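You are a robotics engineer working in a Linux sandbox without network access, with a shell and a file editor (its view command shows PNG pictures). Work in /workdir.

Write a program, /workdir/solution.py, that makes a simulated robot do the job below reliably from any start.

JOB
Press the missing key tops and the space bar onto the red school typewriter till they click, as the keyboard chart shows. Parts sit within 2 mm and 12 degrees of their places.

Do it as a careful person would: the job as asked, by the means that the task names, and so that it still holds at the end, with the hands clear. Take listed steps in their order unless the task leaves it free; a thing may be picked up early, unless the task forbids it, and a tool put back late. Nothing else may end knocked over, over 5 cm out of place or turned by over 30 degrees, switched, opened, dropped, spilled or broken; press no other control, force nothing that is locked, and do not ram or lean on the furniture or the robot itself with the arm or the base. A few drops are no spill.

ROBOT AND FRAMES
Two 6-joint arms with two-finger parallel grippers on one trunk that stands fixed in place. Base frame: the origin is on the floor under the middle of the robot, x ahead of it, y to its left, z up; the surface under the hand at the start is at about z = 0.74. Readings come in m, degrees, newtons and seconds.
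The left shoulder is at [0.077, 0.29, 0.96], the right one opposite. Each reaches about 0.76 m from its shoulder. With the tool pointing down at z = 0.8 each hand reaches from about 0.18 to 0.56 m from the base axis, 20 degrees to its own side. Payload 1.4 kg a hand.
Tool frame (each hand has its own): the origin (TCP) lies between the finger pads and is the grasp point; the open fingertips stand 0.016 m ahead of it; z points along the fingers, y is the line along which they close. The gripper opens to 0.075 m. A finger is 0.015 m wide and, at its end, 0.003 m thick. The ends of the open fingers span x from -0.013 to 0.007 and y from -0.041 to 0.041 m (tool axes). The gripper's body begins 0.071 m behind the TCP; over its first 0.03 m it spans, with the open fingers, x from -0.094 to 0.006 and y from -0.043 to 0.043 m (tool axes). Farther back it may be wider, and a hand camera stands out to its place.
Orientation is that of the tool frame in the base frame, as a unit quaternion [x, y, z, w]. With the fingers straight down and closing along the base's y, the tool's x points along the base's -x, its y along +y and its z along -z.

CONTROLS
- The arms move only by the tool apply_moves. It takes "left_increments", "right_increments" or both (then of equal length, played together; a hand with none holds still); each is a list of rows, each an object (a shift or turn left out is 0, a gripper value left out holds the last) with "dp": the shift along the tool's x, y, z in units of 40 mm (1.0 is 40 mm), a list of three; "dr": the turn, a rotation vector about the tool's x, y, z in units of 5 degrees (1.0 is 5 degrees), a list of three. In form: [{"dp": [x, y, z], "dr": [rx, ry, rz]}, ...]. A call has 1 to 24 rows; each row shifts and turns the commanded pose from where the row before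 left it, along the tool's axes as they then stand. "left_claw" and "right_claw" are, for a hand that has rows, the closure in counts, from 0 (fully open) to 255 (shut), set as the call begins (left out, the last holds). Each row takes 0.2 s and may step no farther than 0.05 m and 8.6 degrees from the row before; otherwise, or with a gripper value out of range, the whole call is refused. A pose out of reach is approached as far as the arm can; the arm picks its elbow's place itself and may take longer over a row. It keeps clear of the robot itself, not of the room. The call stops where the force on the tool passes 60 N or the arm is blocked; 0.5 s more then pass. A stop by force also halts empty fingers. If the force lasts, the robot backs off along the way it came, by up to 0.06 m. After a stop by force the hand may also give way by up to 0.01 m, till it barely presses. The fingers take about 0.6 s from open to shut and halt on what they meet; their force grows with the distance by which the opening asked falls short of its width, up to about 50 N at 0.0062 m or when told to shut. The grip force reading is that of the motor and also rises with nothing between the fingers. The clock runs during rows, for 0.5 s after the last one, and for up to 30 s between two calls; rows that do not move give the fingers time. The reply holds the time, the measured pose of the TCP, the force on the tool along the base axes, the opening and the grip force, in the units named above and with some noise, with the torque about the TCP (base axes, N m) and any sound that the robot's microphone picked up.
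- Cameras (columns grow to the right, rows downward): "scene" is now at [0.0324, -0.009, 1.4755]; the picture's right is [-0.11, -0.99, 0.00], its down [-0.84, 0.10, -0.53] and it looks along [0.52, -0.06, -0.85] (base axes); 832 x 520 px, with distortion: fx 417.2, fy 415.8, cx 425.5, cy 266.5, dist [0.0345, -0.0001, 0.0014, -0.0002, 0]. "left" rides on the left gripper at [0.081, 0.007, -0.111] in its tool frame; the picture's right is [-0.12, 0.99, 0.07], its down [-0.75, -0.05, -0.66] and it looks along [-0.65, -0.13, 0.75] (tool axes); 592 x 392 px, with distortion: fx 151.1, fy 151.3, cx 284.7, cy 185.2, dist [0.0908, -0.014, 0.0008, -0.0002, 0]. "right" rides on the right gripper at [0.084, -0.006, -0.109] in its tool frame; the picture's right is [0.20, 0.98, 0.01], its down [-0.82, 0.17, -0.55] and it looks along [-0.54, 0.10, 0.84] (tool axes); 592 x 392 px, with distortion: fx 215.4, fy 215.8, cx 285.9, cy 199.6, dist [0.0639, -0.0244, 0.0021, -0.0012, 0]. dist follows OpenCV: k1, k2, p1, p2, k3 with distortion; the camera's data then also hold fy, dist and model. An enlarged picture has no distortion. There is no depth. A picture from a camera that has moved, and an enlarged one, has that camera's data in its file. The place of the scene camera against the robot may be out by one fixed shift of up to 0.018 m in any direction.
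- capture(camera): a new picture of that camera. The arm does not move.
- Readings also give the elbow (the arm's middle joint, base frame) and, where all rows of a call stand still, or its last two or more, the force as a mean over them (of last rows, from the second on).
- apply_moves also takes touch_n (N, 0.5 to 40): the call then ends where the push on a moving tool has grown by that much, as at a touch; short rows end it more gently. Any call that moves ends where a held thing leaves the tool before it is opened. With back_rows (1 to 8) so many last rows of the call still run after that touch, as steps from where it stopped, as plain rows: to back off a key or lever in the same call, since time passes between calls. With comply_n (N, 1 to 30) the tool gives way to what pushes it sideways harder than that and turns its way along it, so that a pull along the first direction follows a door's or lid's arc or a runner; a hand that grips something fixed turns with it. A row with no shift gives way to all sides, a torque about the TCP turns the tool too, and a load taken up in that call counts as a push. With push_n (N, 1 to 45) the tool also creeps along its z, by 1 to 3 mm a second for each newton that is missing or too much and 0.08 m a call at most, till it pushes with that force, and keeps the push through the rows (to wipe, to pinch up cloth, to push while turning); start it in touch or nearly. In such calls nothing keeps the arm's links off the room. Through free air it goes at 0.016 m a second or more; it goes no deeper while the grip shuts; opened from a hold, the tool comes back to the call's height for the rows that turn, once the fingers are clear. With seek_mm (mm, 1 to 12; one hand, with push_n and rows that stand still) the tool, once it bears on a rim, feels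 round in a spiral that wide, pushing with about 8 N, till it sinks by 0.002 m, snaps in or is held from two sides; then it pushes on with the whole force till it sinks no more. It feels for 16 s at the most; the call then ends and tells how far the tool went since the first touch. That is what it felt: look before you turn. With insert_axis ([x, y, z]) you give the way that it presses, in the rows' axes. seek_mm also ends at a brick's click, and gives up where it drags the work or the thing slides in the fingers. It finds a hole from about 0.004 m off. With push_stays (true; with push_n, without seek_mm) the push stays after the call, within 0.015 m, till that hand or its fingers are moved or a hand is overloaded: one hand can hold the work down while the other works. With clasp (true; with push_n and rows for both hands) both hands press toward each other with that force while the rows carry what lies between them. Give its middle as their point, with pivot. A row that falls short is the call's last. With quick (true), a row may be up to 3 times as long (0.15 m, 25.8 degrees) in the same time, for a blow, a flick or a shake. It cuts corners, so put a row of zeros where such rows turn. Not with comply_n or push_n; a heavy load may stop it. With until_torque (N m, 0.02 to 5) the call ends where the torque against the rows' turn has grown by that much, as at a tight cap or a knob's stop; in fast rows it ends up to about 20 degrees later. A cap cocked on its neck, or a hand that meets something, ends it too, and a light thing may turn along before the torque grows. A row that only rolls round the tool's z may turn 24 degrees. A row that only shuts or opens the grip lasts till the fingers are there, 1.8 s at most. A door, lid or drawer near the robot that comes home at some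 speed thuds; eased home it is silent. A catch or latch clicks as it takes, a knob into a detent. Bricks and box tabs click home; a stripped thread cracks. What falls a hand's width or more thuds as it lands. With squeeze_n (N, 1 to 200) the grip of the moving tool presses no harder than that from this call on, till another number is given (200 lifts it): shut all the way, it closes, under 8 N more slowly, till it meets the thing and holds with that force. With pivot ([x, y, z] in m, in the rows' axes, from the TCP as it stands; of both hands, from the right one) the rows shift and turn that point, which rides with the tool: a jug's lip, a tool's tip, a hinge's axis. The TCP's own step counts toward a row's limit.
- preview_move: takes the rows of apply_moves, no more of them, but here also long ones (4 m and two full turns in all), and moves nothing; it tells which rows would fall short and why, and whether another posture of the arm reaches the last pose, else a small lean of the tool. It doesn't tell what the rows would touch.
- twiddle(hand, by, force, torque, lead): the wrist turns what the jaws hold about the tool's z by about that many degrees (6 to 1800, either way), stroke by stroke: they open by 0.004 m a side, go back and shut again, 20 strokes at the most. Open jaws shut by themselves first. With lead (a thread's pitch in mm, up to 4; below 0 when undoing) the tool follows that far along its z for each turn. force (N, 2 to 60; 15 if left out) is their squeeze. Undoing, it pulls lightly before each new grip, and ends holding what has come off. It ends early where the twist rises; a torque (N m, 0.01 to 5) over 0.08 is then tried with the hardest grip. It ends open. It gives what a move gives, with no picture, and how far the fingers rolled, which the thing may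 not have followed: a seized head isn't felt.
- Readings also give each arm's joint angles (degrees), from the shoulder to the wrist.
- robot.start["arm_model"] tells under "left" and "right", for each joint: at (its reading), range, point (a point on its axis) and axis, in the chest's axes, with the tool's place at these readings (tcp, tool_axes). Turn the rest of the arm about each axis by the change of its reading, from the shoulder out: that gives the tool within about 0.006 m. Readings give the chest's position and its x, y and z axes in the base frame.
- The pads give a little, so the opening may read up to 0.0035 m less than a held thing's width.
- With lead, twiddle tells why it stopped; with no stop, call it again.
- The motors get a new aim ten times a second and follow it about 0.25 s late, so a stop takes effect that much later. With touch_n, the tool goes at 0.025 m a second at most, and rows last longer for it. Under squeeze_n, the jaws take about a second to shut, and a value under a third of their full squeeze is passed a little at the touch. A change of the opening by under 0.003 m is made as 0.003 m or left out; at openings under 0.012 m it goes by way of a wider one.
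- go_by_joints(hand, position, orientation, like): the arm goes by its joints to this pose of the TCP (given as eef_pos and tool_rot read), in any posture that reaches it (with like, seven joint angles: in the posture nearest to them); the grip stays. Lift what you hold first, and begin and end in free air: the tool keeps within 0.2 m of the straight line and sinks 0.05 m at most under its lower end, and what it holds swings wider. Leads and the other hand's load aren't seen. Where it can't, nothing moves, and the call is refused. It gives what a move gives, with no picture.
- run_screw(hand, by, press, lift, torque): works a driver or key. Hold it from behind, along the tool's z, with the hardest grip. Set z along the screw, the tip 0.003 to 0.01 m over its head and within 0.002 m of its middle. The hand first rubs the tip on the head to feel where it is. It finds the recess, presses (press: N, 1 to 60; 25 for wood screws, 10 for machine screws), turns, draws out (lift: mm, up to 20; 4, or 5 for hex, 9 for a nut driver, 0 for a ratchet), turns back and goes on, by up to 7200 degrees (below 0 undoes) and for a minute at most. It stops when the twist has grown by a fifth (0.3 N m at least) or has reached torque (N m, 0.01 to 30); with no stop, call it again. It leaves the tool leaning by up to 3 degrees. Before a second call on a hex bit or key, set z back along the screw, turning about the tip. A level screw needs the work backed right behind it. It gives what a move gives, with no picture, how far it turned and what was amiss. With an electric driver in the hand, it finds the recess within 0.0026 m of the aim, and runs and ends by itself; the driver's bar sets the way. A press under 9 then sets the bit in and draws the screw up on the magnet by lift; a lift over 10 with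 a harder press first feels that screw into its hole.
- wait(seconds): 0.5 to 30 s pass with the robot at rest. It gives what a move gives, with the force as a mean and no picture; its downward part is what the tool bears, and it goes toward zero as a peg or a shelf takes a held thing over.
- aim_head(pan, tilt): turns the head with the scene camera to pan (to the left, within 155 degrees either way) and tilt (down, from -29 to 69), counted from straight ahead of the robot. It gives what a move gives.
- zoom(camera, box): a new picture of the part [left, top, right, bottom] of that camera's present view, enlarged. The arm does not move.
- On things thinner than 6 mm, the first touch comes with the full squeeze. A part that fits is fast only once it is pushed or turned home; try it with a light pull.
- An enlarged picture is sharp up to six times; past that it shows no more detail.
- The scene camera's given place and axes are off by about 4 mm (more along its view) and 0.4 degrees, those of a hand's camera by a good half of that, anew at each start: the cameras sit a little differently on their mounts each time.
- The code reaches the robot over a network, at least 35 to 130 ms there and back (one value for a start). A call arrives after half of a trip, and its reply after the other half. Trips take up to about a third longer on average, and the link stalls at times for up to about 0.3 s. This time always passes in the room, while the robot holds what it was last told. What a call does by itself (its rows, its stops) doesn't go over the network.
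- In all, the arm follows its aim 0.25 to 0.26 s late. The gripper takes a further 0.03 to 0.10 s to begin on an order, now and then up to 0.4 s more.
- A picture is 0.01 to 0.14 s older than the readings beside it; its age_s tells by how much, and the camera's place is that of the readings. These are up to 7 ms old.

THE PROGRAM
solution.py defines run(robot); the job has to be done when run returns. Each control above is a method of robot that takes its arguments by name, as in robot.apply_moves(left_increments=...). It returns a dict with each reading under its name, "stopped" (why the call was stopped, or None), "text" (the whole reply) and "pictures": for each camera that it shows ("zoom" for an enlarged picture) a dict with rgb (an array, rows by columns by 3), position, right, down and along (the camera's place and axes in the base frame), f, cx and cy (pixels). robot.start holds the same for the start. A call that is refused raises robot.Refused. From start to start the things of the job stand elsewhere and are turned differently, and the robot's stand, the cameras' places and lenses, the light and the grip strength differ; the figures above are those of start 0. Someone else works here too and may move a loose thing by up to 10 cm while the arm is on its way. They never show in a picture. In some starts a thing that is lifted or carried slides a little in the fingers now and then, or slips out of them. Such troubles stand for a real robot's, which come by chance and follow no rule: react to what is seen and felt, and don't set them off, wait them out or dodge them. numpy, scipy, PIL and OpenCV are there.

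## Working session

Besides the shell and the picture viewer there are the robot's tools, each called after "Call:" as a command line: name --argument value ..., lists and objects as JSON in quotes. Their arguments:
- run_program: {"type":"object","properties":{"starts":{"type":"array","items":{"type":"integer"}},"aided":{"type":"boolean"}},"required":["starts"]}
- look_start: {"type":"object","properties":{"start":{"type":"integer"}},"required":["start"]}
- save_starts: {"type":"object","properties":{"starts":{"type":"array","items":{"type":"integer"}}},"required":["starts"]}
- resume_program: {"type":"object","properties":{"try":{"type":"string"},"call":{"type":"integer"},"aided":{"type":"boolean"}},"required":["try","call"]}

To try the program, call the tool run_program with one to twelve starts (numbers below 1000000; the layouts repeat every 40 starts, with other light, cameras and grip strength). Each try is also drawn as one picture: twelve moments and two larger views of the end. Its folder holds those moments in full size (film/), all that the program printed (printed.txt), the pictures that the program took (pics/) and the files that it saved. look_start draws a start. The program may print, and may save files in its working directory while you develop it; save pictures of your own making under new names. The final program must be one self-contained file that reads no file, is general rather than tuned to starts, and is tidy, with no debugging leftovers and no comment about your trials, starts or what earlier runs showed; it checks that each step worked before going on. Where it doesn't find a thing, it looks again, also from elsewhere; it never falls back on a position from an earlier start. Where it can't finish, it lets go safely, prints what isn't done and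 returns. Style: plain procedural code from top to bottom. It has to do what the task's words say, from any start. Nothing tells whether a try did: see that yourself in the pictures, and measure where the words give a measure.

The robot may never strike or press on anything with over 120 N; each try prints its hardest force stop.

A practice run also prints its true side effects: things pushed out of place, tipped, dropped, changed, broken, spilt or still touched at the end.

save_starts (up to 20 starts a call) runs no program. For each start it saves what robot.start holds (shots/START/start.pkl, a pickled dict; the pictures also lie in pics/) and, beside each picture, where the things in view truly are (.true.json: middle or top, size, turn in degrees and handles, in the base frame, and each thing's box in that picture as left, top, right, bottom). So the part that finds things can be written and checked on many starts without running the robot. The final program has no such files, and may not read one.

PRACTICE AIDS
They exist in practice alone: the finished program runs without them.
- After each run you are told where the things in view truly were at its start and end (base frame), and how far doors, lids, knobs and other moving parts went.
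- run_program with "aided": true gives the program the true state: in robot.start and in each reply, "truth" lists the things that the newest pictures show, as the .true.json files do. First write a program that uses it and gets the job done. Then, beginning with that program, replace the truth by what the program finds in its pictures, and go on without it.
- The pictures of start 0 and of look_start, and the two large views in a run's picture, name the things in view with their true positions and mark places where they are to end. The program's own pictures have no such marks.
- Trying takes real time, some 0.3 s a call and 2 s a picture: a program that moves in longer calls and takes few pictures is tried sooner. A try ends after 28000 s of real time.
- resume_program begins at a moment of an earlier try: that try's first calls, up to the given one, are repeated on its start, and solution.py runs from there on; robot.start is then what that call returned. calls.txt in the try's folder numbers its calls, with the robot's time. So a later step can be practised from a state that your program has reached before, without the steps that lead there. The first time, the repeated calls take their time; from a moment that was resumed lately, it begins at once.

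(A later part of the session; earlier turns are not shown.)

```bash
cd /workdir && cat dev/p0.py dev/p2.py
```

```text
"""Fit the missing key tops and the space bar to the school typewriter.

The hand cameras locate the keyboard and the racks by their lettering, and every approach is
corrected from those pictures. Lengths are in millimetres, angles in degrees, poses are 4 x 4.
A thing's own frame has x to the right, y to its back and z up. A part's frame lies in its top face.
"""
from contextlib import suppress
from functools import lru_cache
from itertools import product
from types import SimpleNamespace

import cv2
import numpy as np
from numpy.linalg import inv, norm
from scipy.ndimage import minimum_filter
from scipy.optimize import linear_sum_assignment
from scipy.spatial.transform import Rotation
import pickle, time  #D
np.set_printoptions(suppress=True, linewidth=200, precision=2)  #D

LIMIT = 99  #D
HANDS = {"left": 1, "right": -1}

# Outlines of the lettering, in tenths of a millimetre from the middle of a key.
@GLYPHS
GLYPHS["fingertips"] = "-12,0 12,0 21,13 35,100 -35,100 -21,13"
GLYPHS["socket"] = "-11,-30 11,-30 11,30 -11,30"
GLYPHS["knob"] = "-150,-150 150,-150 150,150 -150,150|-47,-20 -20,-47 20,-47 47,-20 47,20 20,47 -20,47 -47,20"
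GLYPH_FIELDS = {"SHIFT": (7.0, 2.8), "fingertips": (8.0, 5.0)}

# Rows of the keyboard: legends, x of the first key, pitch, y, z.
FITTED_ROWS = [
    (list("234567890"), -77.7, 18.49, -48.75, 66.4),
    (list("QWERTYUIOP") + ["half"], -87.1, 18.39, -67.8, 57.45),
    ([";", "cent"], 83.1, 17.95, -86.35, 48.5),
    ([",", "/"], 55.5, 36.75, -105.25, 39.5),
]
PLAIN_ROWS = [
    (["-"], 88.7, 0.0, -48.75, 66.4),
    (["BACK", "TAB"], -98.5, 210.0, -48.75, 66.4),
    (["REL"], 117.0, 0.0, -77.0, 48.5),
    (["LOCK"], -99.5, 0.0, -86.35, 48.5),
    (["."], 73.9, 0.0, -105.25, 39.5),
]
MISSING_ROWS = [
    (["space bar"], 8.0, 0.0, -124.6, 37.0),
    (["SHIFT"], 111.05, 0.0, -106.2, 39.5),
    (list("MNBVCXZ"), 36.95, -18.49, -105.05, 39.5),
    (["SHIFT"], -94.1, 0.0, -106.2, 39.5),
    (list("LKJHGFDSA"), 65.0, -18.13, -86.35, 48.5),
]
COLOURS = {"2QAZ0P;/- half cent": (205, 140, 138), "3WSX9OL.": (195, 170, 62), "4EDC8IK,": (105, 155, 98),
           "5RFV6TGB7YHNUJM": (110, 150, 185)}
IVORY, RED = (205, 200, 180), (150, 65, 60)
KEY_SIZE = (14.3, 13.0, 10.0)
PART_SIZES = {"SHIFT": (16.7, 13.0, 10.0), "space bar": (124.6, 15.0, 11.0)}
CUBE = np.array(list(product((-1, 1), repeat=3)))

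# Boxes round the typewriter: left, right, front, back, top.
TYPEWRITER_BOXES = [
    (-125, 140, -150, -75, 50),
    (-130, 145, -75, -35, 70),
    (-130, 145, -35, 55, 110),
    (-165, 175, 55, 148, 150),
    (-182, -140, 15, 130, 150),
]
# For sliding it: its outline and how its weight bears on the table.
FOOTPRINT = np.array([(x, y, 0) for x in np.linspace(-128, 142, 8) for y in np.linspace(-144, 140, 8)
                      if x in (-128, 142) or y in (-144, 140)])
CARRIAGE_CORNERS = np.array(list(product((-170, 0, 175), (55, 145), (0,))) + [(-128, -144, 0), (142, -144, 0)])
WEIGHT_CENTRE, FEET_RADIUS = (5.0, 10.0), 133.0
ROLLER, ROLLER_END = (8.0, 87.5, 104.0), 161.5
# Where to take it, by the front rim or by either knob of its roller, with which opening, and with which leans of the hand.
# At the left knob the hand has to pass under the return lever.
HANDLES = [((8.0, -139.5, 23.0), 25, (20, 30, 10, 40, -20, -30, -10, -40)),
           ((161.0, 87.5, 102.0), 48, (40, 50, 30, 60, 20)), ((-145.0, 87.5, 102.0), 48, (-65, -70))]

# The racks: pegs, label, and the board's half width, front, top, bottom and back without and with the bar.
PEGS = [(47.63 * column, 41.69 * row, 0.0) for row in (1, 0, -1) for column in (-1, 0, 1)]
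BAR_PEGS, PEG_TOP = (0.0, 83.5, 1.0), -5.5
LABEL = list(zip("KEYTOPS", (-20.67, -13.92, -7.54, 0.84, 7.52, 14.58, 21.0)))
LABEL_Y, LABEL_Z, LABEL_SIZE = -69.5, -15.35, 0.885
BOARD_SIDE, BOARD_FRONT, BOARD_TOP, BOARD_BOTTOM = 78.95, -76.95, -15.7, -23.7
BOARD_BACKS = (70.9, 100.3)

# The corner of the fingertips that faces the camera, in the tool frame.
FINGERTIP = (6.5, 0.0, 16.0)
# Points on the outer sides of the fingers, opened for a loose key.
FINGER_POINTS = np.array([(x, side * y, z) for z, back, y in ((15, -8, 11), (8, -12, 12), (0, -16, 13), (-8, -20, 14), (-16, -25, 15))
                          for x in np.linspace(back, 6, 4) for side in (-1, 1)])
# Points on the gripper's body, wrist and camera that have to stay off the typewriter.
HAND_POINTS = np.array(list(product((6, -45, -90), (-65, -30, 0, 30, 65), (-68,)))
                       + list(product((-10, -80), (-35, 35), (-130, -190)))
                       + list(product((65, 100), (-20, 20), (-95, -125))), float)

# How far from their expected places marks are sought, pass by pass.
NEAR, FAR, WIDE = (8, 2.5), (25, 8, 2.5), (70, 25, 8, 2.5)


class Setback(Exception):
    """A step did not work out."""


# ---------------------------------------------------------------- geometry

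def shift(x=0.0, y=0.0, z=0.0):
    pose = np.eye(4)
    pose[:3, 3] = x, y, z
    return pose


def turn(x=0.0, y=0.0, z=0.0):
    pose = np.eye(4)
    pose[:3, :3] = cv2.Rodrigues(np.radians([x, y, z]))[0]
    return pose


def scaled(factor):
    return np.diag([factor, factor, factor, 1.0])


def rigid(pose):
    return pose @ scaled(1 / norm(pose[:3, 0]))


def turn_of(pose):
    return Rotation.from_matrix(pose[:3, :3]).as_rotvec(degrees=True)


def yaw_of(pose):
    return np.degrees(np.arctan2(-pose[0, 1], pose[1, 1]))


def bearing_of(vectors):
    return np.degrees(np.arctan2(vectors[..., 1], vectors[..., 0]))


def attitude(heading, lean):
    """The tool with its fingers down, leaning so that they point toward the heading. Also takes arrays."""
    angles = np.stack(np.broadcast_arrays(heading, 180 - np.asarray(lean)), axis=-1)
    poses = np.tile(np.eye(4), (angles.size // 2, 1, 1))
    poses[:, :3, :3] = Rotation.from_euler("ZY", angles.reshape(-1, 2), degrees=True).as_matrix()
    return poses.reshape(*angles.shape[:-1], 4, 4)


def apply(matrix, points):
    return np.asarray(points, float) @ matrix[:3, :3].T + matrix[:3, 3]


def project(matrix, points):
    rays = apply(matrix, points)
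    return rays[..., :2] / np.maximum(rays[..., 2:], 1e-3)


def unit(vectors):
    return vectors / norm(vectors, axis=-1, keepdims=True)


def dot(first, second):
    return (first * second).sum(axis=-1)


def carried(poses, points):
    """Where points of the hand are, for any array of tool poses."""
    return points @ np.swapaxes(poses[..., :3, :3], -1, -2) + poses[..., None, :3, 3]


# ---------------------------------------------------------------- moving the arms

def tool_pose(job, hand):
    pose = shift(*1000 * np.array(job.now[hand + "_eef_pos"]))
    pose[:3, :3] = Rotation.from_quat(job.now[hand + "_tool_rot"]).as_matrix()
    return pose


def opening(job, hand):
    return 1000 * job.now[hand + "_width"]


def shoulder_of(hand):
    return np.array([60.0, 300.0 * HANDS[hand], 960.0])


def off_body(poses):
    """How far the hand stays from the robot's crossbar, column and shoulders."""
    x, y, z = np.moveaxis(carried(poses, np.vstack([HAND_POINTS, (6, -25, 16), (6, 25, 16)])), -1, 0)
    return np.min([np.max([x - 164, abs(y) - 437, z - 860], axis=0), np.maximum(x + 15, abs(y) - 75),
                   np.hypot(x - 52, abs(y) - 300) - 55], axis=(0, -1))


def reach_margin(hand, poses):
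    """Roughly how many millimetres tool poses lie inside what the arm can do."""
    across, fingers = poses[..., :3, 0], poses[..., :3, 2]
    wrist = poses[..., :3, 3] - 166 * fingers - 45 * across - shoulder_of(hand)
    outward = unit(wrist * [1, 1, 0])
    normal = np.cross([0, 0, 1], outward)
    link = unit(fingers - normal * dot(fingers, normal)[..., None])
    radius, height = dot(wrist - 74 * link, outward) - 20, (wrist - 74 * link)[..., 2]
    upper, lower, span = 264.0, 252.3, np.hypot(radius, height)
    bend = np.arccos(np.clip((span ** 2 - upper ** 2 - lower ** 2) / (2 * upper * lower), -1, 1))
    shoulder = np.arctan2(radius, height) - np.arctan2(lower * np.sin(bend), upper + lower * np.cos(bend))
    pitch = np.degrees(np.arctan2(dot(link, outward), link[..., 2]) % (2 * np.pi) - shoulder - bend) - 13.8
    level = np.cross(normal, link)
    roll = np.degrees(np.arctan2(dot(np.cross(level, across), fingers), dot(level, across)))
    return np.min([upper + lower - span, span - 170, 2 * (88 - abs(pitch)), 2 * (118 - abs(roll)),
                   2 * off_body(poses)], axis=0)


def clearance(job, hand, poses, points=HAND_POINTS):
    """How far points of the hand stay from the typewriter."""
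    if job.keyboard is None:
        return np.full(poses.shape[:-2], np.inf)
    x, y, z = np.moveaxis(carried(inv(frame_of(job, job.keyboard, hand)) @ poses, points), -1, 0)
    return np.min([np.max([left - x, x - right, front - y, y - back, z - top], axis=0).min(axis=-1)
                   for left, right, front, back, top in TYPEWRITER_BOXES], axis=0)


def play(job, hand, rows, width=None, **options):
    if width is not None:
        options[hand + "_claw"] = int(np.clip(round(255 * (1 - width / 75)), 0, 255))
    for first in range(0, len(rows), 24):
        job.now = job.robot.apply_moves(**{hand + "_increments": rows[first:first + 24]}, **options)
        job.sounds.append(str(job.now.get("heard") or ""))
        extra = {k: v for k, v in job.now.items() if not k.startswith(("left_", "right_", "chest", "head", "stopped in", "stops so")) and k not in ("text", "pictures", "truth", "clock") and v is not None and "joints allow" not in k}  #D
        extra and note(job, "  !", str(extra).replace("the commanded pose is now the measured one", "").replace("the force on the tool changed by as much as was asked; the commanded pose now lies on the row's line, as far along as the tool got", "touch").replace("approached as far as the arm can", "")[:300])  #D
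        for part in job.parts:
            if part.on == hand and (opening(job, hand) < 7 or "left the tool" in job.now["text"]):
                part.on, part.place = None, tool_pose(job, hand)
                raise Setback("it slipped from the fingers")
        if job.now["stopped"] or "out of reach" in job.now["text"]:
            break


def follow(job, hand, poses, width=None, **options):
    rows = []
    for before, after in zip([tool_pose(job, hand)] + poses, poses):
        step = inv(before) @ after
        rows.append({"dp": (step[:3, 3] / 40).tolist(), "dr": (turn_of(step) / 5).tolist()})
    play(job, hand, rows, width, **options)


def line(start, goal, stride):
    way, twist = goal[:3, 3] - start[:3, 3], turn_of(inv(start) @ goal)
    count = int(max(norm(way) / stride, norm(twist) / 8)) + 1
    return [shift(*way * i / count) @ start @ turn(*twist * i / count) for i in range(1, count + 1)]


def move(job, hand, goal, stride=10, width=None, **options):
    follow(job, hand, line(tool_pose(job, hand), goal, stride), width, **options)


def plan_way(job, hand, start, goal, margin):
    """Poses along the straight way, raised, drawn in and leaned wherever the typewriter or the arm's reach ask for it."""
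    ends = np.array([[*pose[:3, 3], yaw_of(pose), np.degrees(np.arctan2(-pose[2, 0], -pose[2, 2]))]
                     for pose in (start, goal)])
    way = ends[1] - ends[0]
    shares = np.pad(np.linspace(0, 1, int(max(norm(way[:3]) / 30, norm(way[3:]) / 6)) + 2), 7, mode="edge")
    straight = ends[0] + np.outer(shares, way)
    rise, pull, lean = np.mgrid[0:200:20, 0:140:20, -10:25:5]
    inward = unit((shoulder_of(hand) - straight[:, :3]) * [1, 1, 0])
    span = 65 if job.parts[0].on == hand else 12
    tips = np.array([(span * np.cos(angle) * side, 0, 22 + span * np.sin(angle) * side)
                     for side, angle in product((-1, -0.5, 0, 0.5, 1), -np.radians(ends[:, 4]))])
    lowest = min(start[2, 3], goal[2, 3], 810)
    layers, totals = [], [np.where((rise == 0) & (pull == 0) & (lean == 0), 0, np.inf)]
    for (*place, heading, leaning), back, share in zip(straight, inward, shares):
        poses = attitude(heading, leaning + lean)
        poses[..., :3, 3] = place + pull[..., None] * back + rise[..., None] * [0, 0, 1]
        from_ends = np.minimum(*(norm(poses[..., :2, 3] - end[:2], axis=-1) + abs(heading - end[3]) for end in ends))
        room = clearance(job, hand, poses, np.vstack([HAND_POINTS, tips]))
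        lacks = [3 * (margin - reach_margin(hand, poses)), np.minimum(20 + from_ends / 3, 40) - room,
                 lowest + np.minimum(from_ends / 3, 15) - poses[..., 2, 3]]
        cost = (np.maximum(lacks, 0) ** 2).sum(axis=0) + (rise + pull + 4 * abs(lean)) / 4
        layers.append(poses)
        totals.append(cost + minimum_filter(totals[-1], 3))
    slants = [turn_of(inv(attitude(*end[3:])) @ pose) for end, pose in zip(ends, (start, goal))]
    way, chosen = [goal], totals[0]
    for poses, total, share in zip(layers[::-1], totals[::-1], shares[::-1]):
        best = np.unravel_index((total + minimum_filter(chosen, 3)).argmin(), total.shape)
        chosen = np.full(total.shape, np.inf)
        chosen[best] = 0
        way.append(poses[best] @ turn(*(1 - share) * slants[0] + share * slants[1]))
    return [start] + way[::-1]


def travel(job, hand, goal, width=None):
    """Go through the air, turning the hand by way of straight ahead. Where the arm falls short, keep farther in."""
    for margin in (12, 20, 28, 36):
        way = plan_way(job, hand, tool_pose(job, hand), goal, margin)
        follow(job, hand, [pose for before, after in zip(way, way[1:]) if not np.allclose(before, after)
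                           for pose in line(before, after, 45)], width)
        if job.now["stopped"]:
            break
        if norm(tool_pose(job, hand)[:3, 3] - goal[:3, 3]) < 40:
            return
        if "robot's body" in job.now["text"]:
            move(job, hand, shift(30, 0, 20) @ tool_pose(job, hand))
    raise Setback("the hand did not get there")


def bench_of(job):
    """A level frame midway between the racks, with x toward the right one."""
    right, left = sorted((rack.level[:3, 3] for rack in job.racks), key=lambda middle: middle[1])
    return shift(*(left + right) / 2) @ turn(z=bearing_of(right - left))


def park(job, hand):
    """A wall may stand beside the bench, so the hand goes outward only once it is known how the bench runs."""
    bearing = yaw_of(bench_of(job)) + 90 + 28 * HANDS[hand] if len(job.racks) == 2 else 0
    goal = shift(*shoulder_of(hand)) @ turn(z=bearing) @ shift(245, 0, 30) @ attitude(0, 12)
    if norm(goal[:3, 3] - tool_pose(job, hand)[:3, 3]) > 40:
        travel(job, hand, goal)


def make_room(job, hand):
    job.working = hand
    for other in HANDS:
        if other != hand:
            park(job, other)
```

```bash
cd /workdir && cat dev/p3.py dev/p4.py
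```

```text
# ---------------------------------------------------------------- finding the things

def note(job, *words):  #D
    job.log.write("%6.1f %s\n" % (job.now["clock"], " ".join(str(np.round(w, 2)) if isinstance(w, (float, np.ndarray)) else str(w) for w in words))); job.log.flush()  #D
def snap(job, hand, point, sharpness):
    """An enlarged picture of a point, with so many pixels to the millimetre there."""
    lens = job.robot.start["pictures"][hand]
    eye = tool_pose(job, hand) @ job.mounts[hand]
    x, y, depth = apply(inv(eye), point)
    depth = max(depth, 40)
    whole = np.array(lens["rgb"].shape[1::-1])
    half = whole / 2 / np.clip(sharpness * depth / lens["f"], 1.1, 6)
    middle = np.clip(np.array([x, y]) / depth * lens["f"] + [lens["cx"], lens["cy"]], half, whole - half)
    box = np.round([*(middle - half), *(middle + half)]).astype(int).tolist()
    reply = job.robot.zoom(camera=hand, box=box)
    job.sounds.append(str(reply.get("heard") or ""))
    job.shots += 1; job.truth = reply.get("truth"); pickle.dump(dict(n=job.shots, hand=hand, eye=eye, tool=tool_pose(job, hand), size=job.size, truth=job.truth), job.dump); job.dump.flush()  #D
    reply.get("heard") and note(job, "  ! heard", reply["heard"])  #D
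    return make_view(reply["pictures"]["zoom"], eye)


def frame_of(job, thing, hand):
    """The pose of a thing, scaled to its size. Each arm reads its own pose a little off, so each has its own."""
    return thing.seen.get(hand, thing.level) @ scaled(job.size)


def remember(thing, hand, pose):
    pose = rigid(pose)
    if hand in thing.seen and norm(pose[:3, 3] - thing.seen[hand][:3, 3]) > 25:
        thing.seen.clear()
    thing.seen[hand] = pose
    thing.level = shift(*apply(pose, thing.middle)) @ turn(z=yaw_of(pose)) @ shift(*-thing.middle)


def parts_on(job, thing):
    return [part for part in job.parts if part.on is thing]


def locate_thing(job, view, thing, pose, centre, searches):
    parts = parts_on(job, thing)
    marks = thing.marks + [(part.name, part.place) for part in parts if part.name in GLYPHS]
    hidden = thing.unread or any(part.name == "space bar" for part in parts)
    for radii in searches:
        found = locate(view, pose, marks, centre, radii, thing.back, hidden)
        if found is not None:
            return found
    return None


def look(job, hand, thing, centre=None, radii=FAR, zoom=1.0):
    """Measure a thing's pose anew, most exactly at the point centre of it. Returns the view, or None."""
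    centre = thing.middle if centre is None else centre
    pose = frame_of(job, thing, hand)
    view = snap(job, hand, apply(pose, 0.6 * centre + 0.4 * thing.middle), zoom * thing.sharpness)
    pose = locate_thing(job, view, thing, pose, centre, (NEAR, FAR) if radii is NEAR else (FAR, WIDE))
    pickle.dump(dict(n=job.shots, prior=frame_of(job, thing, hand), pose=pose, centre=centre, back=thing.back, parts=[(p.name, p.place) for p in parts_on(job, thing)]), job.dump)  #D
    job.info = ("#%d" % job.shots, locate.info, None if pose is None else (apply(inv(frame_of(job, thing, hand)) @ pose, centre) - centre).round(1).tolist())  #D
    if pose is None:
        note(job, "  LOST", *job.info)  #D
        return None
    remember(thing, hand, pose)
    return view


def new_thing(**traits):
    return SimpleNamespace(seen={}, level=None, slid=np.zeros(3), failed=[], **traits)


def new_keyboard():
    return new_thing(spot=spot_keyboard, marks=places_in(FITTED_ROWS), middle=np.array([5.0, -65.0, 57.0]),
                     back=None, unread=False, sharpness=3.0)


def new_rack():
    return new_thing(spot=spot_rack, marks=label_marks(), middle=np.array([0.0, -10.0, -8.0]),
                     back=BOARD_BACKS[0], unread=True, sharpness=2.1)


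def recognise(job, hand, view, aim, thing):
    """Search a view round the point aim for a thing, and confirm it by a closer look."""
    pose = thing.spot(view, aim, job.size)
    note(job, "spot #%d" % job.shots, thing.spot.__name__, spot.score)  #D
    if pose is not None:
        view = snap(job, hand, apply(pose, thing.middle), 0.75 * thing.sharpness)
        pose = locate_thing(job, view, thing, pose, thing.middle, (FAR, WIDE))
    if pose is not None:
        remember(thing, hand, pose)
        note(job, "found #%d" % job.shots, locate.info, thing.level[:3, 3], yaw_of(thing.level))  #D
    return pose is not None


def overlook(job, hand, thing):
    """Look at a thing from well above, where the fingers hide nothing of it; if need be from several places."""
    middle = apply(frame_of(job, thing, hand), thing.middle)
    bearing = bearing_of(middle - shoulder_of(hand))
    swing, lean, farther = np.mgrid[-45:46:15, 0:60:5, 0:121:20].reshape(3, -1)
    poses = shift(*middle) @ attitude(bearing + swing, lean) @ [shift(20 - 1.2 * way, 0, -200 - way) for way in farther]
    facing = np.cos(np.radians(bearing + swing - yaw_of(thing.level) - 90))
    steepness = bearing_of((inv(thing.level) @ poses @ job.mounts[hand])[:, 1:3, 3] - thing.middle[1:])
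    reach = reach_margin(hand, poses)
    room = np.minimum(reach, 30) + 5 * np.minimum(reach, 10) + np.minimum(clearance(job, hand, poses), 60)
    _, down, depth = carried(inv(poses @ job.mounts[hand]), middle[None])[:, 0].T
    lens = job.robot.start["pictures"][hand]
    in_picture = np.minimum(lens["cy"] + lens["f"] * down / depth, 40)
    merit = room + 5 * facing - abs(lean - 20) / 5 - farther / 6 + 6 * np.minimum(steepness, 65) + 2 * in_picture
    make_room(job, hand)
    for _ in range(3):
        pose = poses[merit.argmax()]
        travel(job, hand, pose)
        views = (look(job, hand, thing, thing.middle + (aside, 0, 0), zoom=0.75) for aside in (0, 70, -70))
        view = next(filter(None, views), None)
        if view is None and recognise(job, hand, snap(job, hand, middle, 1.2), middle, thing):
            view = look(job, hand, thing, zoom=0.75)
        if view:
            note(job, " overlook", hand, *job.info)  #D
            return view
        merit += np.minimum(norm((poses - pose)[:, :3, 3], axis=1), 90)
    raise Setback("lost from sight")


def read_rack(job, hand, rack, sights):
    """Read which part sits on which peg, and which way round. Glare may hide a letter in one of the sights."""
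    keys = [part for part in job.parts if part.name in GLYPHS and (part.on is None or part.on is rack)]
    keys.sort(key=lambda part: HANDS[hand] * part.seat[0, 3])
    scores = np.max([[[[match_glyph(view, pose @ shift(*peg) @ turn(z=yaw), part.name, 4)[0] - yaw / 3000 - i / 1e4
                        for yaw in (0, 180)] for peg in PEGS] for i, part in enumerate(keys)]
                     for view, pose in sights], axis=0)
    for part in keys:
        part.on = None
    for i, k in zip(*linear_sum_assignment(-np.maximum(scores.max(axis=2), 0.7))):
        if scores[i, k].max() > 0.78:
            keys[i].on, keys[i].place = rack, shift(*PEGS[k]) @ turn(z=180 * scores[i, k].argmax())
        scores[i, k].max() < 0.88 and note(job, "  peg", k, keys[i].name, scores[i, k])  #D
    rack.unread = False


def find_bar(job, hand, rack, view):
    """The rack that holds the space bar has the longer board."""
    edges = outline_clues(view, frame_of(job, rack, hand), board_corners(BOARD_BACKS[1]), view.warmth, 0.1, 1.5, 4)
    note(job, "  bar", sum(78 < clue[0][1] for clue in edges))  #D
    if sum(clue[0][1] > 78 for clue in edges) >= 4:
        rack.back = BOARD_BACKS[1]
        job.parts[0].on, job.parts[0].place = rack, shift(*BAR_PEGS)


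def survey(job):
    """Look over the table from above, from more and more places, till the keyboard and both racks are found."""
    outlooks = [(320, 260, 985, -10, 2), (420, 150, 985, -25, 12), (300, 400, 985, 25, 5),
                (600, 130, 1020, -18, 40), (520, 80, 985, -25, 20), (200, 470, 985, 60, 0)]
    for (x, y, z, heading, lean), hand in product(outlooks, HANDS):
        side = HANDS[hand]
        if job.keyboard and len(job.racks) == 2:
            return
        if job.keyboard and (x > 450 or norm(job.keyboard.level[:2, 3] - (x, side * y)) > 750):
            continue
        make_room(job, hand)
        travel(job, hand, shift(x, side * y, z) @ attitude(side * heading, lean), width=0)
        for ahead, aside in ((10, 40), (170, 50), (170, -200), (310, -170), (20, -190), (-80, 30), (0, 190)):
            aim = apply(shift(x, side * y, 770) @ turn(z=side * heading), (ahead, side * aside, 0))
            wants_rack = len(job.racks) < 2 and all(norm(rack.level[:3, 3] - aim) > 320 for rack in job.racks)
            wants_keyboard = job.keyboard is None and (abs(aim[1]) < 200 or x != outlooks[0][0])
            if not (wants_rack or wants_keyboard):
                continue
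            view = snap(job, hand, aim, 1.7)
            keyboard, rack = new_keyboard(), new_rack()
            if wants_keyboard and recognise(job, hand, view, aim, keyboard):
                job.keyboard = keyboard
            if wants_rack and recognise(job, hand, view, aim, rack):
                if all(norm(rack.level[:3, 3] - other.level[:3, 3]) > 140 for other in job.racks):
                    job.racks.append(rack)
            if job.keyboard and len(job.racks) == 2:
                return
    raise Setback("the typewriter and its two racks were not all found")


def calibrate(job, hand):
    """Learn where the fingertips are as the camera sees things: sight them, then touch a rack's board with them."""
    rack = max(job.racks, key=lambda rack: HANDS[hand] * rack.level[1, 3])
    stances = product([np.array([x, y, BOARD_TOP]) for y in (15, -25) for x in (-23.8, 23.8)],
                      [attitude(90, lean) @ shift(*-np.array(FINGERTIP)) for lean in (15, 25, 8, 35)])
    lane, tips = max(stances, key=lambda stance: ease(job, hand, rack, shift(*stance[0]), stance[1], 75))
    sights = [(overlook(job, hand, rack), frame_of(job, rack, hand))]
    find_bar(job, hand, rack, sights[0][0])
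    face = shift(*FINGERTIP) @ turn(y=90) @ turn(z=-90)
    matches = []
    for height in (75, 40, 12):
        read_rack(job, hand, rack, sights)
        sights.append((approach(job, hand, rack, shift(*lane), tips, height, width=0), frame_of(job, rack, hand)))
        pose = tool_pose(job, hand) @ face
        matches.append(match_glyph(snap(job, hand, pose[:3, 3], 8), pose, "fingertips", 12))
        note(job, "sight #%d" % job.shots, *matches[-1])  #D
    score, offset = max(matches, key=lambda match: match[0])
    if score < 0.8:
        raise Setback("the fingertips were not seen")
    ray, offset = unit(FINGERTIP - job.mounts[hand][:3, 3]), face[:3, :3] @ offset
    job.mounts[hand] = shift(*ray * (ray @ offset) - offset) @ job.mounts[hand]
    ray, lowest = apply(inv(job.mounts[hand]), FINGERTIP), np.inf
    for _ in range(6):
        push(job, hand, rack, 6)
        look_closely(job, hand, rack, shift(*lane))
        camera = inv(frame_of(job, rack, hand)) @ tool_pose(job, hand) @ job.mounts[hand]
        sunk, lowest = lowest - apply(camera, ray)[2], apply(camera, ray)[2]
        note(job, "touch", lowest - BOARD_TOP, job.now[hand + "_force"], *job.info)  #D
        if sunk < 0.7:
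            break
    ratio = (camera[2, 3] - BOARD_TOP) / (camera[2, 3] - lowest)
    note(job, "ratio", "%.4f" % ratio, "gives %.4f" % (job.size / ratio))  #D
    job.mounts[hand] = job.mounts[hand] @ shift(*ray * (1 - ratio))
    move(job, hand, shift(z=60) @ tool_pose(job, hand), 20)
    return ratio


def calibrate_both(job):
    """What both cameras misjudge alike is the size of the things."""
    for hand in HANDS:
        if hand not in job.ratios:
            job.ratios[hand] = calibrate(job, hand)
    ratio = np.mean(list(job.ratios.values()))
    job.size /= ratio
    for hand, mount in job.mounts.items():
        job.mounts[hand] = mount @ shift(*apply(inv(mount), FINGERTIP) * (1 - 1 / ratio))
    note(job, "size %.4f" % job.size)  #D


# ---------------------------------------------------------------- choosing hands and grips

def grip_pose(quarter, lean, depth=5.3, ahead=None):
    """The tool in the frame of a part that it holds by the top, across its width or, at quarter +-90, its depth."""
    ahead = np.interp(lean, (0, 25), (-5, -2)) if ahead is None else ahead
    return turn(z=90 + quarter) @ shift(ahead, 0, -depth) @ attitude(0, lean) @ shift(*-np.array(FINGERTIP))


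def blindness(part, quarter):
    """The cost of a hand that points along the keyboard from its end, and so hides most of it from the camera."""
    return max(part.seat[0, 3] * np.sin(np.radians(quarter)) - 40, 0) / 4


def grips_for(part):
    """(cost, grip). From the front the hand has to lean, for its fingers to clear the row of keys behind.

    The gaps beside SHIFT are narrow, and A, the last of its row, has a neighbour on either side.
    """
    grips = [(8 + abs(lean - 10) / 3 + blindness(part, quarter), grip_pose(quarter, lean))
             for quarter in (90, -90) for lean in range(0, 36, 5)]
    if part.name == "space bar":
        return grips + [(cost + 18, shift(-32 * grip[1, 1]) @ grip) for cost, grip in grips]
    cost, depth = {"SHIFT": (0, 4.5), "A": (20, 4.2)}.get(part.name, (0, 5.3))
    return grips + [(cost + abs(lean - 28) * 0.8, grip_pose(0, lean, depth)) for lean in range(24, 41, 4)]


def presses_for(part):
    """(cost, pose of the shut fingers). The wrist is soft: at a lean far from 13, a press shoves the typewriter away."""
    stances = [(quarter, lean, 0.6) for quarter in (60, -60, 90, -90) for lean in range(5, 41, 4)]
    stances += [(0, lean, -1.1) for lean in range(24 if part.name in GLYPHS else 8, 41, 4)]
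    return [((lean - 13) ** 2 / 12 + 12 * (quarter != 0) + abs(quarter) / 30 + blindness(part, quarter),
             grip_pose(quarter, lean, 0, ahead)) for quarter, lean, ahead in stances]


def ease(job, hand, thing, place, grips, height=30):
    """How much room the arm has to work at a place, and so high above it, with a grip or an array of them."""
    poses = rigid(frame_of(job, thing, hand) @ place) @ grips
    gap = clearance(job, hand, poses)
    margins = [reach_margin(hand, poses), reach_margin(hand, shift(z=height) @ poses), 8 + 3 * gap]
    if thing is not job.keyboard:
        margins.append(22 + gap / 2)
    return np.minimum(np.min(margins, axis=0), 35)


def distrust(part, hand, grips):
    """The cost of being like the grips that have failed on a part."""
    return sum(18 * (norm((grips - grip)[:, :3, :3], axis=(1, 2)) < 0.4) for user, grip in part.failed if user == hand)


def best_hold(job, part, options, source, targets):
    """The hand and the grip, of (cost, grip) options, that best reach source and a target, each (thing, place)."""
    costs, grips = (np.array(column) for column in zip(*options))
    holds = []
    for hand, target in product(HANDS, targets):
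        room = np.minimum(ease(job, hand, *source, grips), ease(job, hand, *target, grips))
        merit = room + 2 * np.minimum(room, 14) - costs + 3 * (hand == job.working) - distrust(part, hand, grips)
        best = (merit - 1000 * (room < 3)).argmax()
        holds.append(SimpleNamespace(room=room[best], merit=merit[best], hand=hand, grip=grips[best], target=target))
    return max(holds, key=lambda hold: (hold.room >= 3, hold.merit))


def plan_press(job, part):
    return best_hold(job, part, presses_for(part), (job.keyboard, part.seat), [(job.keyboard, part.seat)])


def seats_of(job, part):
    return [(job.keyboard, part.seat @ turn(z=yaw)) for yaw in ((0, 180) if part.name == "space bar" else (0,))]


def at_seat(job, part):
    return part.on is job.keyboard and norm(part.place[:3, 3] - part.seat[:3, 3]) < 1


def parts_near(job, place, span):
    """The parts on the keyboard that sit on a stem, or within a span of it in its row."""
    return [part for part in parts_on(job, job.keyboard) if norm((part.place - place)[:2, 3] * (1, 3)) < span]


def direct_carry(job, part, source):
    return best_hold(job, part, grips_for(part), source, seats_of(job, part))


def lone_stems(job, parts):
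    """The seats of these parts that are bare, with room for the fingers on both sides."""
    return [(job.keyboard, part.seat) for part in parts
            if part.name in list("ZXCVBNSDFGHJK") and not parts_near(job, part.seat, 25)]


def bare_pegs(job, racks):
    return [(rack, shift(*peg)) for rack in racks for peg in PEGS
            if all(norm(part.place[:2, 3] - peg[:2]) > 25 for part in parts_on(job, rack))]


def carry_via(job, part, stops):
    """The best carry to a stop, (thing, place), from which the part can later go on to its seat."""
    plans = [SimpleNamespace(room=-np.inf, merit=-np.inf)]
    for stop in stops:
        first = best_hold(job, part, grips_for(part), (part.on, part.place), [stop])
        second = direct_carry(job, part, stop)
        first.room, first.merit = min(first.room, second.room), min(first.merit, second.merit) - 8
        plans.append(first)
    return max(plans, key=lambda plan: plan.merit)


def plan_carry(job, part):
    """Straight to the part's seat if one hand can do that, else to a later key's stem, for the other hand to go on."""
    plan = direct_carry(job, part, (part.on, part.place))
    if part.name in GLYPHS and plan.room < (3 if part.on is job.keyboard else 12):
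        return max(plan, carry_via(job, part, lone_stems(job, job.parts[part.rank + 1:])), key=lambda plan: plan.merit)
    return plan
```

```bash
cd /workdir && cat dev/p5.py dev/p9.py
```

```text
# ---------------------------------------------------------------- picking and pressing

def above(job, hand, thing, place, grip, height):
    return rigid(frame_of(job, thing, hand) @ place) @ shift(z=height) @ grip


def deviation(job, hand, thing, place, grip):
    """The pose, relative to a place, of a part held with this grip."""
    return inv(rigid(frame_of(job, thing, hand) @ place)) @ tool_pose(job, hand) @ inv(grip)


def lift(job, hand, thing, height, stride=7, **options):
    move(job, hand, shift(*height * unit(frame_of(job, thing, hand)[:3, 2])) @ tool_pose(job, hand), stride, **options)


def approach(job, hand, thing, place, grip, height, width=None):
    """Travel to a height above a place on a thing, and look at it from there."""
    if hand not in thing.seen:
        overlook(job, hand, thing)
    for _ in range(4):
        travel(job, hand, above(job, hand, thing, place, grip, height), width)
        view = look(job, hand, thing, place[:3, 3])
        view and note(job, " approach", height, *job.info)  #D
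        if view is None:
            overlook(job, hand, thing)
        elif norm(deviation(job, hand, thing, place, grip)[:2, 3]) < 25:
            return view
    raise Setback("lost from sight")


def descend(job, hand, thing, place, grip, heights):
    """Come down on a place by stages, correcting the way wherever the thing's marks are in view, till something bears."""
    for height in heights:
        look(job, hand, thing, zoom=0.75)
        move(job, hand, above(job, hand, thing, place, grip, height), 5)
        if job.now["stopped"] or job.now[hand + "_force"][2] > 10:
            note(job, " blocked at", height, job.now[hand + "_force"])  #D
            return


def look_closely(job, hand, thing, place):
    view = look(job, hand, thing, place[:3, 3], NEAR)
    if view is None:
        raise Setback("lost from sight")
    return view


def align(job, hand, thing, place, grip, height, tolerance, width=None):
    """Correct by looking till a part held with this grip would be straight above a place.

    Each correction comes in from the same side, so that the joints' friction and play stay the same.
    """
    for attempt in range(8):
        goal = above(job, hand, thing, place, grip, height)
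        aside = unit(np.cross([0, 0, 1], goal[:3, 3] - shoulder_of(hand)))
        detour = shift(*2.5 * aside + [0, 0, 5]) @ goal
        follow(job, hand, line(tool_pose(job, hand), detour, 10) + [detour] + line(detour, goal, 3), width)
        view = look_closely(job, hand, thing, place)
        off = shift(z=-height) @ deviation(job, hand, thing, place, grip)
        note(job, " align", height, off[:3, 3], turn_of(off), *job.info, "m1 a%d" % attempt)  #D
        if (abs(np.append(off[:3, 3], turn_of(off))) < np.array(tolerance) * (1 + attempt / 8)).all():
            return view
        if off[2, 3] > 2 and job.now[hand + "_force"][2] > 9:
            note(job, " blocked", job.now[hand + "_force"])  #D
            break
    raise Setback("the hand could not be brought to its place")


def width_in(job, part, grip):
    return job.size * abs(grip[:2, 1]) @ part.size[:2]


def rise_of(pose, eye, offset):
    """How far a letter stands above a pose, from the offset by which it shows there."""
    eye = apply(inv(pose), eye)
    return eye[2] * (1 - norm(eye[:2]) / norm((eye - offset)[:2]))


def inspect(job, hand, part, view):
    """How far a key stands above its place. Glare may hide its letter, so look from three sides before giving it up."""
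    for aside in (0, 30, -60):
        if aside:
            move(job, hand, shift(z=12) @ tool_pose(job, hand) @ shift(y=aside))
            view = look(job, hand, part.on, part.place[:3, 3], NEAR, zoom=0.75)
        pose = frame_of(job, part.on, hand) @ part.place
        view = view or snap(job, hand, pose[:3, 3], 3)
        score, offset = match_glyph(view, pose, part.name, 4)
        note(job, " inspect #%d" % job.shots, score, offset, rise_of(pose, view.eye, offset))  #D
        if score > 0.7:
            face = rectify(view.rgb, view.matrix @ pose @ shift(*offset) @ shift(z=-3), 10, 12, 0.5)
            part.tint = np.median(chroma(face), axis=(0, 1))
            return rise_of(pose, view.eye, offset)
    part.on, part.place = None, pose
    raise Setback("it is no longer in its place")


def pick(job, hand, part, grip):
    """Take a part from where it sits. Returns the tool's pose in the part's frame."""
    thing, place, width = part.on, part.place, width_in(job, part, grip)
    spare = 7 if thing is job.keyboard else 11
    view = approach(job, hand, thing, place, grip, 35, width + spare)
    if part.name in GLYPHS:
        inspect(job, hand, part, view)
    align(job, hand, thing, place, grip, 9, (spare / 4.4, spare / 4.4, 3, 3, 3, 3))
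    align(job, hand, thing, place, grip, 0, (0.8, 0.8, 0.6, 2, 2, 2))
    play(job, hand, [{}] * 6, 0, squeeze_n=6)
    job.now["stopped"] and note(job, job.now["text"])  #D
    if abs(opening(job, hand) - width) > 1.2 or look(job, hand, thing, place[:3, 3], NEAR) is None:
        note(job, " opening", opening(job, hand))  #D
        play(job, hand, [{}] * 4, width + spare)
        raise Setback("the fingers did not close on it")
    part.on, part.clicked, part.askew = hand, False, False
    held = inv(tool_pose(job, hand)) @ rigid(frame_of(job, thing, hand) @ place)
    note(job, " gripped", opening(job, hand), width, job.now[hand + "_grip_force"], held[:3, 3], turn_of(held @ grip), *job.info)  #D
    squared = turn(y=turn_of(held @ grip)[1]) @ inv(grip)
    squared[:3, 3] = held[:3, 3] * [1, 0, 1]
    lift(job, hand, thing, 35, 5, width=0, squeeze_n=12 if part.name in GLYPHS else 20)
    return inv(squared)


def check_hold(job, hand, part, grip):
    """The grip, corrected by how far the part has slid up or down in the fingers, and how clearly its letter shows."""
    if part.name not in GLYPHS:
        return grip, 1
    pose = tool_pose(job, hand) @ inv(grip) @ scaled(job.size)
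    view = snap(job, hand, pose[:3, 3], 8)
    pickle.dump(dict(n=job.shots, held=pose, name=part.name), job.dump)  #D
    score, offset = match_glyph(view, pose, part.name, 9)
    note(job, " held #%d" % job.shots, opening(job, hand), job.now[hand + "_grip_force"], score, offset)  #D
    if score > 0.56 and abs(offset @ grip[:3, 1]) < 1.5:
        grip = shift(z=-rise_of(pose, view.eye, offset)) @ grip
    return grip, score


def listen(job, part):
    """A snap tells that a part went home. After a pop, it and its neighbours have to be pressed again."""
    heard = " ".join(job.sounds)
    job.sounds.clear()
    if "pop" in heard:
        for other in parts_near(job, part.place, 70):
            other.clicked = other.pressed = False
    elif "snap" in heard and at_seat(job, part):
        part.clicked = True


def release(job, hand, part, thing, place):
    """Let a part go. Fingers that are hemmed in by other keys may take it along, so shut them above it to see."""
    part.on, part.place = thing, place
    play(job, hand, [{}] * 4, opening(job, hand) + 4.5)
    note(job, " released", job.now[hand + "_force"], opening(job, hand))  #D
    lift(job, hand, thing, 22, 4)
    note(job, " lifted", opening(job, hand))  #D
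    play(job, hand, [{}] * 4, 0)
    if opening(job, hand) > 9:
        part.on = hand
        raise Setback("it stayed in the fingers")
    opening(job, hand) > 1 and note(job, " shut to", opening(job, hand))  #D


def set_down(job, hand, part, grip, thing, place):
    """Lower a held part till its stem is in the socket, and let it go there.

    The camera cannot tell how the part has shifted along the line of sight, so that is where the hand feels for the stem.
    """
    tolerance = (0.7, 0.7, 1.2, 2, 2, 2) if part.name in GLYPHS else (0.7, 0.7, 1.2, 2, 0.7, 0.5)
    aim, deep = (2.2, 3.2) if part.name in GLYPHS else (0.6, 2.3)
    job.sounds.clear()
    approach(job, hand, thing, place, grip, 45)
    grip, _ = check_hold(job, hand, part, grip)
    align(job, hand, thing, place, grip, 16, (2.5, 2.5, 3, 3, 3, 3))
    sight, clearest = unit((grip @ job.mounts[hand])[:3, 3]), 0
    for slide in (0, 0, 1.5, -1.5, 3, -3):
        align(job, hand, thing, place, shift(*slide * sight) @ grip, 8.5, tolerance)
        grip, clarity = check_hold(job, hand, part, grip)
        clearest = max(clearest, clarity)
        if clarity < 0.5 and clearest > 0.66:
            part.askew = True
            raise Setback("it has turned in the fingers")
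        trial = shift(*slide * sight) @ grip
        for _ in range(2):
            move(job, hand, above(job, hand, thing, place, trial, aim), 2)
            look_closely(job, hand, thing, place)
            off = deviation(job, hand, thing, place, trial)
            note(job, " lower", slide, off[:3, 3], turn_of(off), job.now[hand + "_force"], *job.info)  #D
            if off[2, 3] < deep:
                release(job, hand, part, thing, place)
                listen(job, part)
                return
        lift(job, hand, thing, 9)
    raise Setback("its socket did not find the stem")


def push(job, hand, thing, force):
    down = -unit(frame_of(job, thing, hand)[:3, 2]) @ tool_pose(job, hand)[:3, :3]
    play(job, hand, [{}] * 8, push_n=force, insert_axis=down.tolist())


def touch_middle(job, hand, part, tips):
    """Set the fingertips on a part's middle, for a press beside it would jam the part. Returns how high they stop."""
    drift = np.zeros(2)
    for attempt in range(4):
        align(job, hand, job.keyboard, part.seat, shift(*-drift) @ tips, 6, (1.1, 1.1, 3, 4, 4, 4))
        push(job, hand, job.keyboard, 8)
        seen = look(job, hand, job.keyboard, part.seat[:3, 3], NEAR)
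        off = deviation(job, hand, job.keyboard, part.seat, tips)[:3, 3] * bool(seen)
        note(job, " touched", off, job.now[hand + "_force"], *job.info)  #D
        listen(job, part)
        if part.clicked or norm(off[:2]) < 1.5 + attempt / 3:
            return off[2]
        drift += np.clip(0.6 * off[:2], -1, 1)
        lift(job, hand, job.keyboard, 14)
    raise Setback("the fingertips could not be set on its middle")


def press_home(job, hand, part, tips):
    """Press a part that sits on its stem with the shut fingertips, harder and harder, till it clicks."""
    keyboard, lettered = job.keyboard, part.name in GLYPHS
    view = approach(job, hand, keyboard, part.seat, tips, 22, width=0)
    if lettered:
        rise = inspect(job, hand, part, view)
        part.clicked = rise < (0.8 if part.clicked else 0.4)
    if not part.clicked:
        height = touch_middle(job, hand, part, tips)
        height = np.clip(height, 0, rise) if lettered else height
        for force in (20, 30, 40, 45):
            if part.clicked or abs(height) > 3.5:
                break
            push(job, hand, keyboard, force)
            listen(job, part)
            note(job, " pushed", deviation(job, hand, keyboard, part.seat, tips)[:3, 3], job.now[hand + "_force"], force)  #D
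        lift(job, hand, keyboard, 12 + force, 10)
        listen(job, part)
        if abs(height) > 3.5:
            part.on, part.place = (keyboard, part.seat @ shift(z=height)) if height > 0 else (None, tool_pose(job, hand))
            raise Setback("it does not sit on its stem")
        move(job, hand, above(job, hand, keyboard, part.seat, tips, 22))
        if lettered:
            rise = inspect(job, hand, part, look_closely(job, hand, keyboard, part.seat))
            part.clicked = rise < (0.8 if part.clicked else 0.4)
    note(job, " SEATED", part.name.split()[-1], part.clicked)  #D
    part.pressed = part.clicked
    if not part.pressed:
        raise Setback("it did not click")


# ---------------------------------------------------------------- the job

def begin(robot):
    """A part is on a thing, at a place in its frame; or in a hand; or on nothing, near a place in the base frame."""
    parts = [SimpleNamespace(name=name, rank=rank, size=PART_SIZES.get(name, KEY_SIZE), tint=chroma(colour_of(name)),
                             seat=seat, on=None, place=None, hand=None, askew=False, clicked=False, pressed=False,
                             tries=0, searches=0, failed=[], trouble="it was not found")
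             for rank, (name, seat) in enumerate(places_in(MISSING_ROWS))]
    job = SimpleNamespace(robot=robot, now=robot.start, parts=parts, keyboard=None, racks=[], size=0.97,
                          mounts={}, ratios={}, working=None, sounds=[])
    job.log = open("log.txt", "w"); job.dump = open("dump.pkl", "wb"); job.shots = 0  #D
    for hand in HANDS:
        picture = robot.start["pictures"][hand]
        eye = shift(*1000 * np.array(picture["position"]))
        axes = np.transpose([picture["right"], picture["down"], picture["along"]])
        eye[:3, :3] = Rotation.from_matrix(axes).as_matrix()
        job.mounts[hand] = inv(tool_pose(job, hand)) @ eye
    return job


def attempt(job, step, *arguments):
    """Run a step. If it doesn't work out, raise the hands off the work and return what went wrong."""
    try:
        step(job, *arguments)
        return None
    except (Setback, job.robot.Refused) as setback:
        note(job, "SETBACK", setback)  #D
        for hand in HANDS:
            if tool_pose(job, hand)[2, 3] < 870:
                with suppress(Setback):
                    move(job, hand, shift(z=35) @ tool_pose(job, hand), 5)
        return str(setback)


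DROPS = {2: 0.3, 5: 0.4, 6: 0.15, 11: 0.9, 14: 0.7, 16: 0.3, 18: 0.6} if 1 else {}  #D
def drop(job, hold, part, grip, share):  #D
    way = plan_way(job, hold.hand, tool_pose(job, hold.hand), above(job, hold.hand, *hold.target, grip, 30), 12)  #D
    way = [pose for a, b in zip(way, way[1:]) if not np.allclose(a, b) for pose in line(a, b, 45)]  #D
    follow(job, hold.hand, way[:max(1, int(share * len(way)))])  #D
    part.on, part.place = None, tool_pose(job, hold.hand)  #D
    play(job, hold.hand, [{}] * 4, 30)  #D
    raise Setback("practice drop")  #D
def advance(job, part, plan=None):
    """Carry a part as planned, or else on toward its seat, or press it home if it is there."""
    if part.on in [None, *HANDS]:
        recover(job, part)
        return
    if part.name == "space bar" and np.any(plan_pull(job, 9)):
        slide_rack(job, part.on, plan_pull(job, 9))
    source = part.on, part.place
    hold = plan or (plan_press(job, part) if at_seat(job, part) else plan_carry(job, part))
    note(job, "PRESS" if at_seat(job, part) else "PART", part.name, hold.hand, hold.room, yaw_of(hold.grip) - 90, np.degrees(np.arcsin(-hold.grip[2, 0])), hold.target[1][:2, 3], time.process_time())  #D
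    if hold.room < 3 and part.on is not job.keyboard and job.parts[0].pressed and norm(part.on.slid) > 15:
        slide_rack(job, part.on, -part.on.slid)
    if hold.room < 3:
        raise Setback("it is out of reach")
    make_room(job, hold.hand)
    part.hand = hold.hand
    part.failed.append((hold.hand, hold.grip))
    if hold.hand not in job.keyboard.seen:
        overlook(job, hold.hand, job.keyboard)
    elif at_seat(job, part):
        press_home(job, hold.hand, part, hold.grip)
    elif hold.target[0] is job.keyboard and any(other is not part for other in parts_near(job, hold.target[1], 5)):
        raise Setback("its stem is taken")
    else:
        grip = pick(job, hold.hand, part, hold.grip)
        if not job.keyboard.slid.any() and abs(job.keyboard.level[1, 3]) < 300 and DROPS.get(part.rank) and hold.target[0] is job.keyboard: drop(job, hold, part, grip, DROPS.pop(part.rank))  #D
        for target in [hold.target] * 2 + [source] * 2:
            if part.on == hold.hand and not part.askew:
                part.trouble = attempt(job, set_down, hold.hand, part, grip, *target) or part.trouble
        if part.on is not hold.target[0]:
            return
    part.failed.pop()


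def errand(job, part):
    """A carry that a key needs before its turn, or None.

    It leaves its peg if that is wanted as a handle. It changes racks, by way of a stem, if no stem to change hands on
    will be left at its turn.
    """
    if part.name not in GLYPHS or part.on is None or at_seat(job, part):
        return None
    bar_waits = np.any(plan_pull(job, 9))
    pegs = [] if bar_waits else bare_pegs(job, job.racks)
    if part.on is job.keyboard:
        plan = carry_via(job, part, pegs)
    elif any(not at_seat(job, other) for other in parts_on(job, job.keyboard)):
        return None
    elif (bar_waits and part.on is job.parts[0].on and np.allclose(part.place[:3, 3], PEGS[7])
          or plan_carry(job, part).room < 10 and any(direct_carry(job, part, peg).room > 14 for peg in pegs)):
        plan = carry_via(job, part, lone_stems(job, [other for other in job.parts[-9:] if other is not part]))
    else:
        return None
    return plan if plan.room > 9 else None


def fit_parts(job, tries):
    """Fill each row from the right: between two fitted keys the fingers would have no room to let go."""
    while job.parts[0].on not in list(HANDS):
        if sum(part.pressed for part in job.parts) >= LIMIT: break  #D
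        waiting = [part for part in job.parts if part.place is not None and not part.pressed and part.tries < tries]
        strays = [part for part in waiting if part.on in [None, *HANDS]]
        waiting = [part for part in waiting if part.on not in [None, *HANDS]]
        strays = sorted((part for part in strays if part.name in GLYPHS), key=lambda part: part.on is None)
        if strays:
            part, plan = strays[0], None
        elif waiting and not any(part.on in list(HANDS) for part in job.parts):
            errands = ((part, errand(job, part)) for part in waiting[1:] if waiting[0].on is not job.keyboard)
            part, plan = next((entry for entry in errands if entry[1]), (waiting[0], None))
        else:
            return
        part.tries += 1
        part.trouble = attempt(job, advance, part, plan) or part.trouble


def run(robot):
    cv2.setNumThreads(1)
    job = begin(robot)
    for _ in range(3):
        trouble = attempt(job, survey) or attempt(job, calibrate_both)
        if not trouble:
            break
    if not trouble:
        slide_typewriter(job)
        fit_parts(job, 14)
        for rack, _ in product(job.racks, range(3)):
            if norm(rack.slid) > 35:
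                attempt(job, slide_rack, rack, -rack.slid)
    for hand in HANDS:
        attempt(job, park, hand)
    for part in job.parts:
        if not part.pressed:
            if LIMIT < 19: print(trouble); break  #D
            print(f"Not fitted: {part.name} ({trouble or part.trouble})")
```

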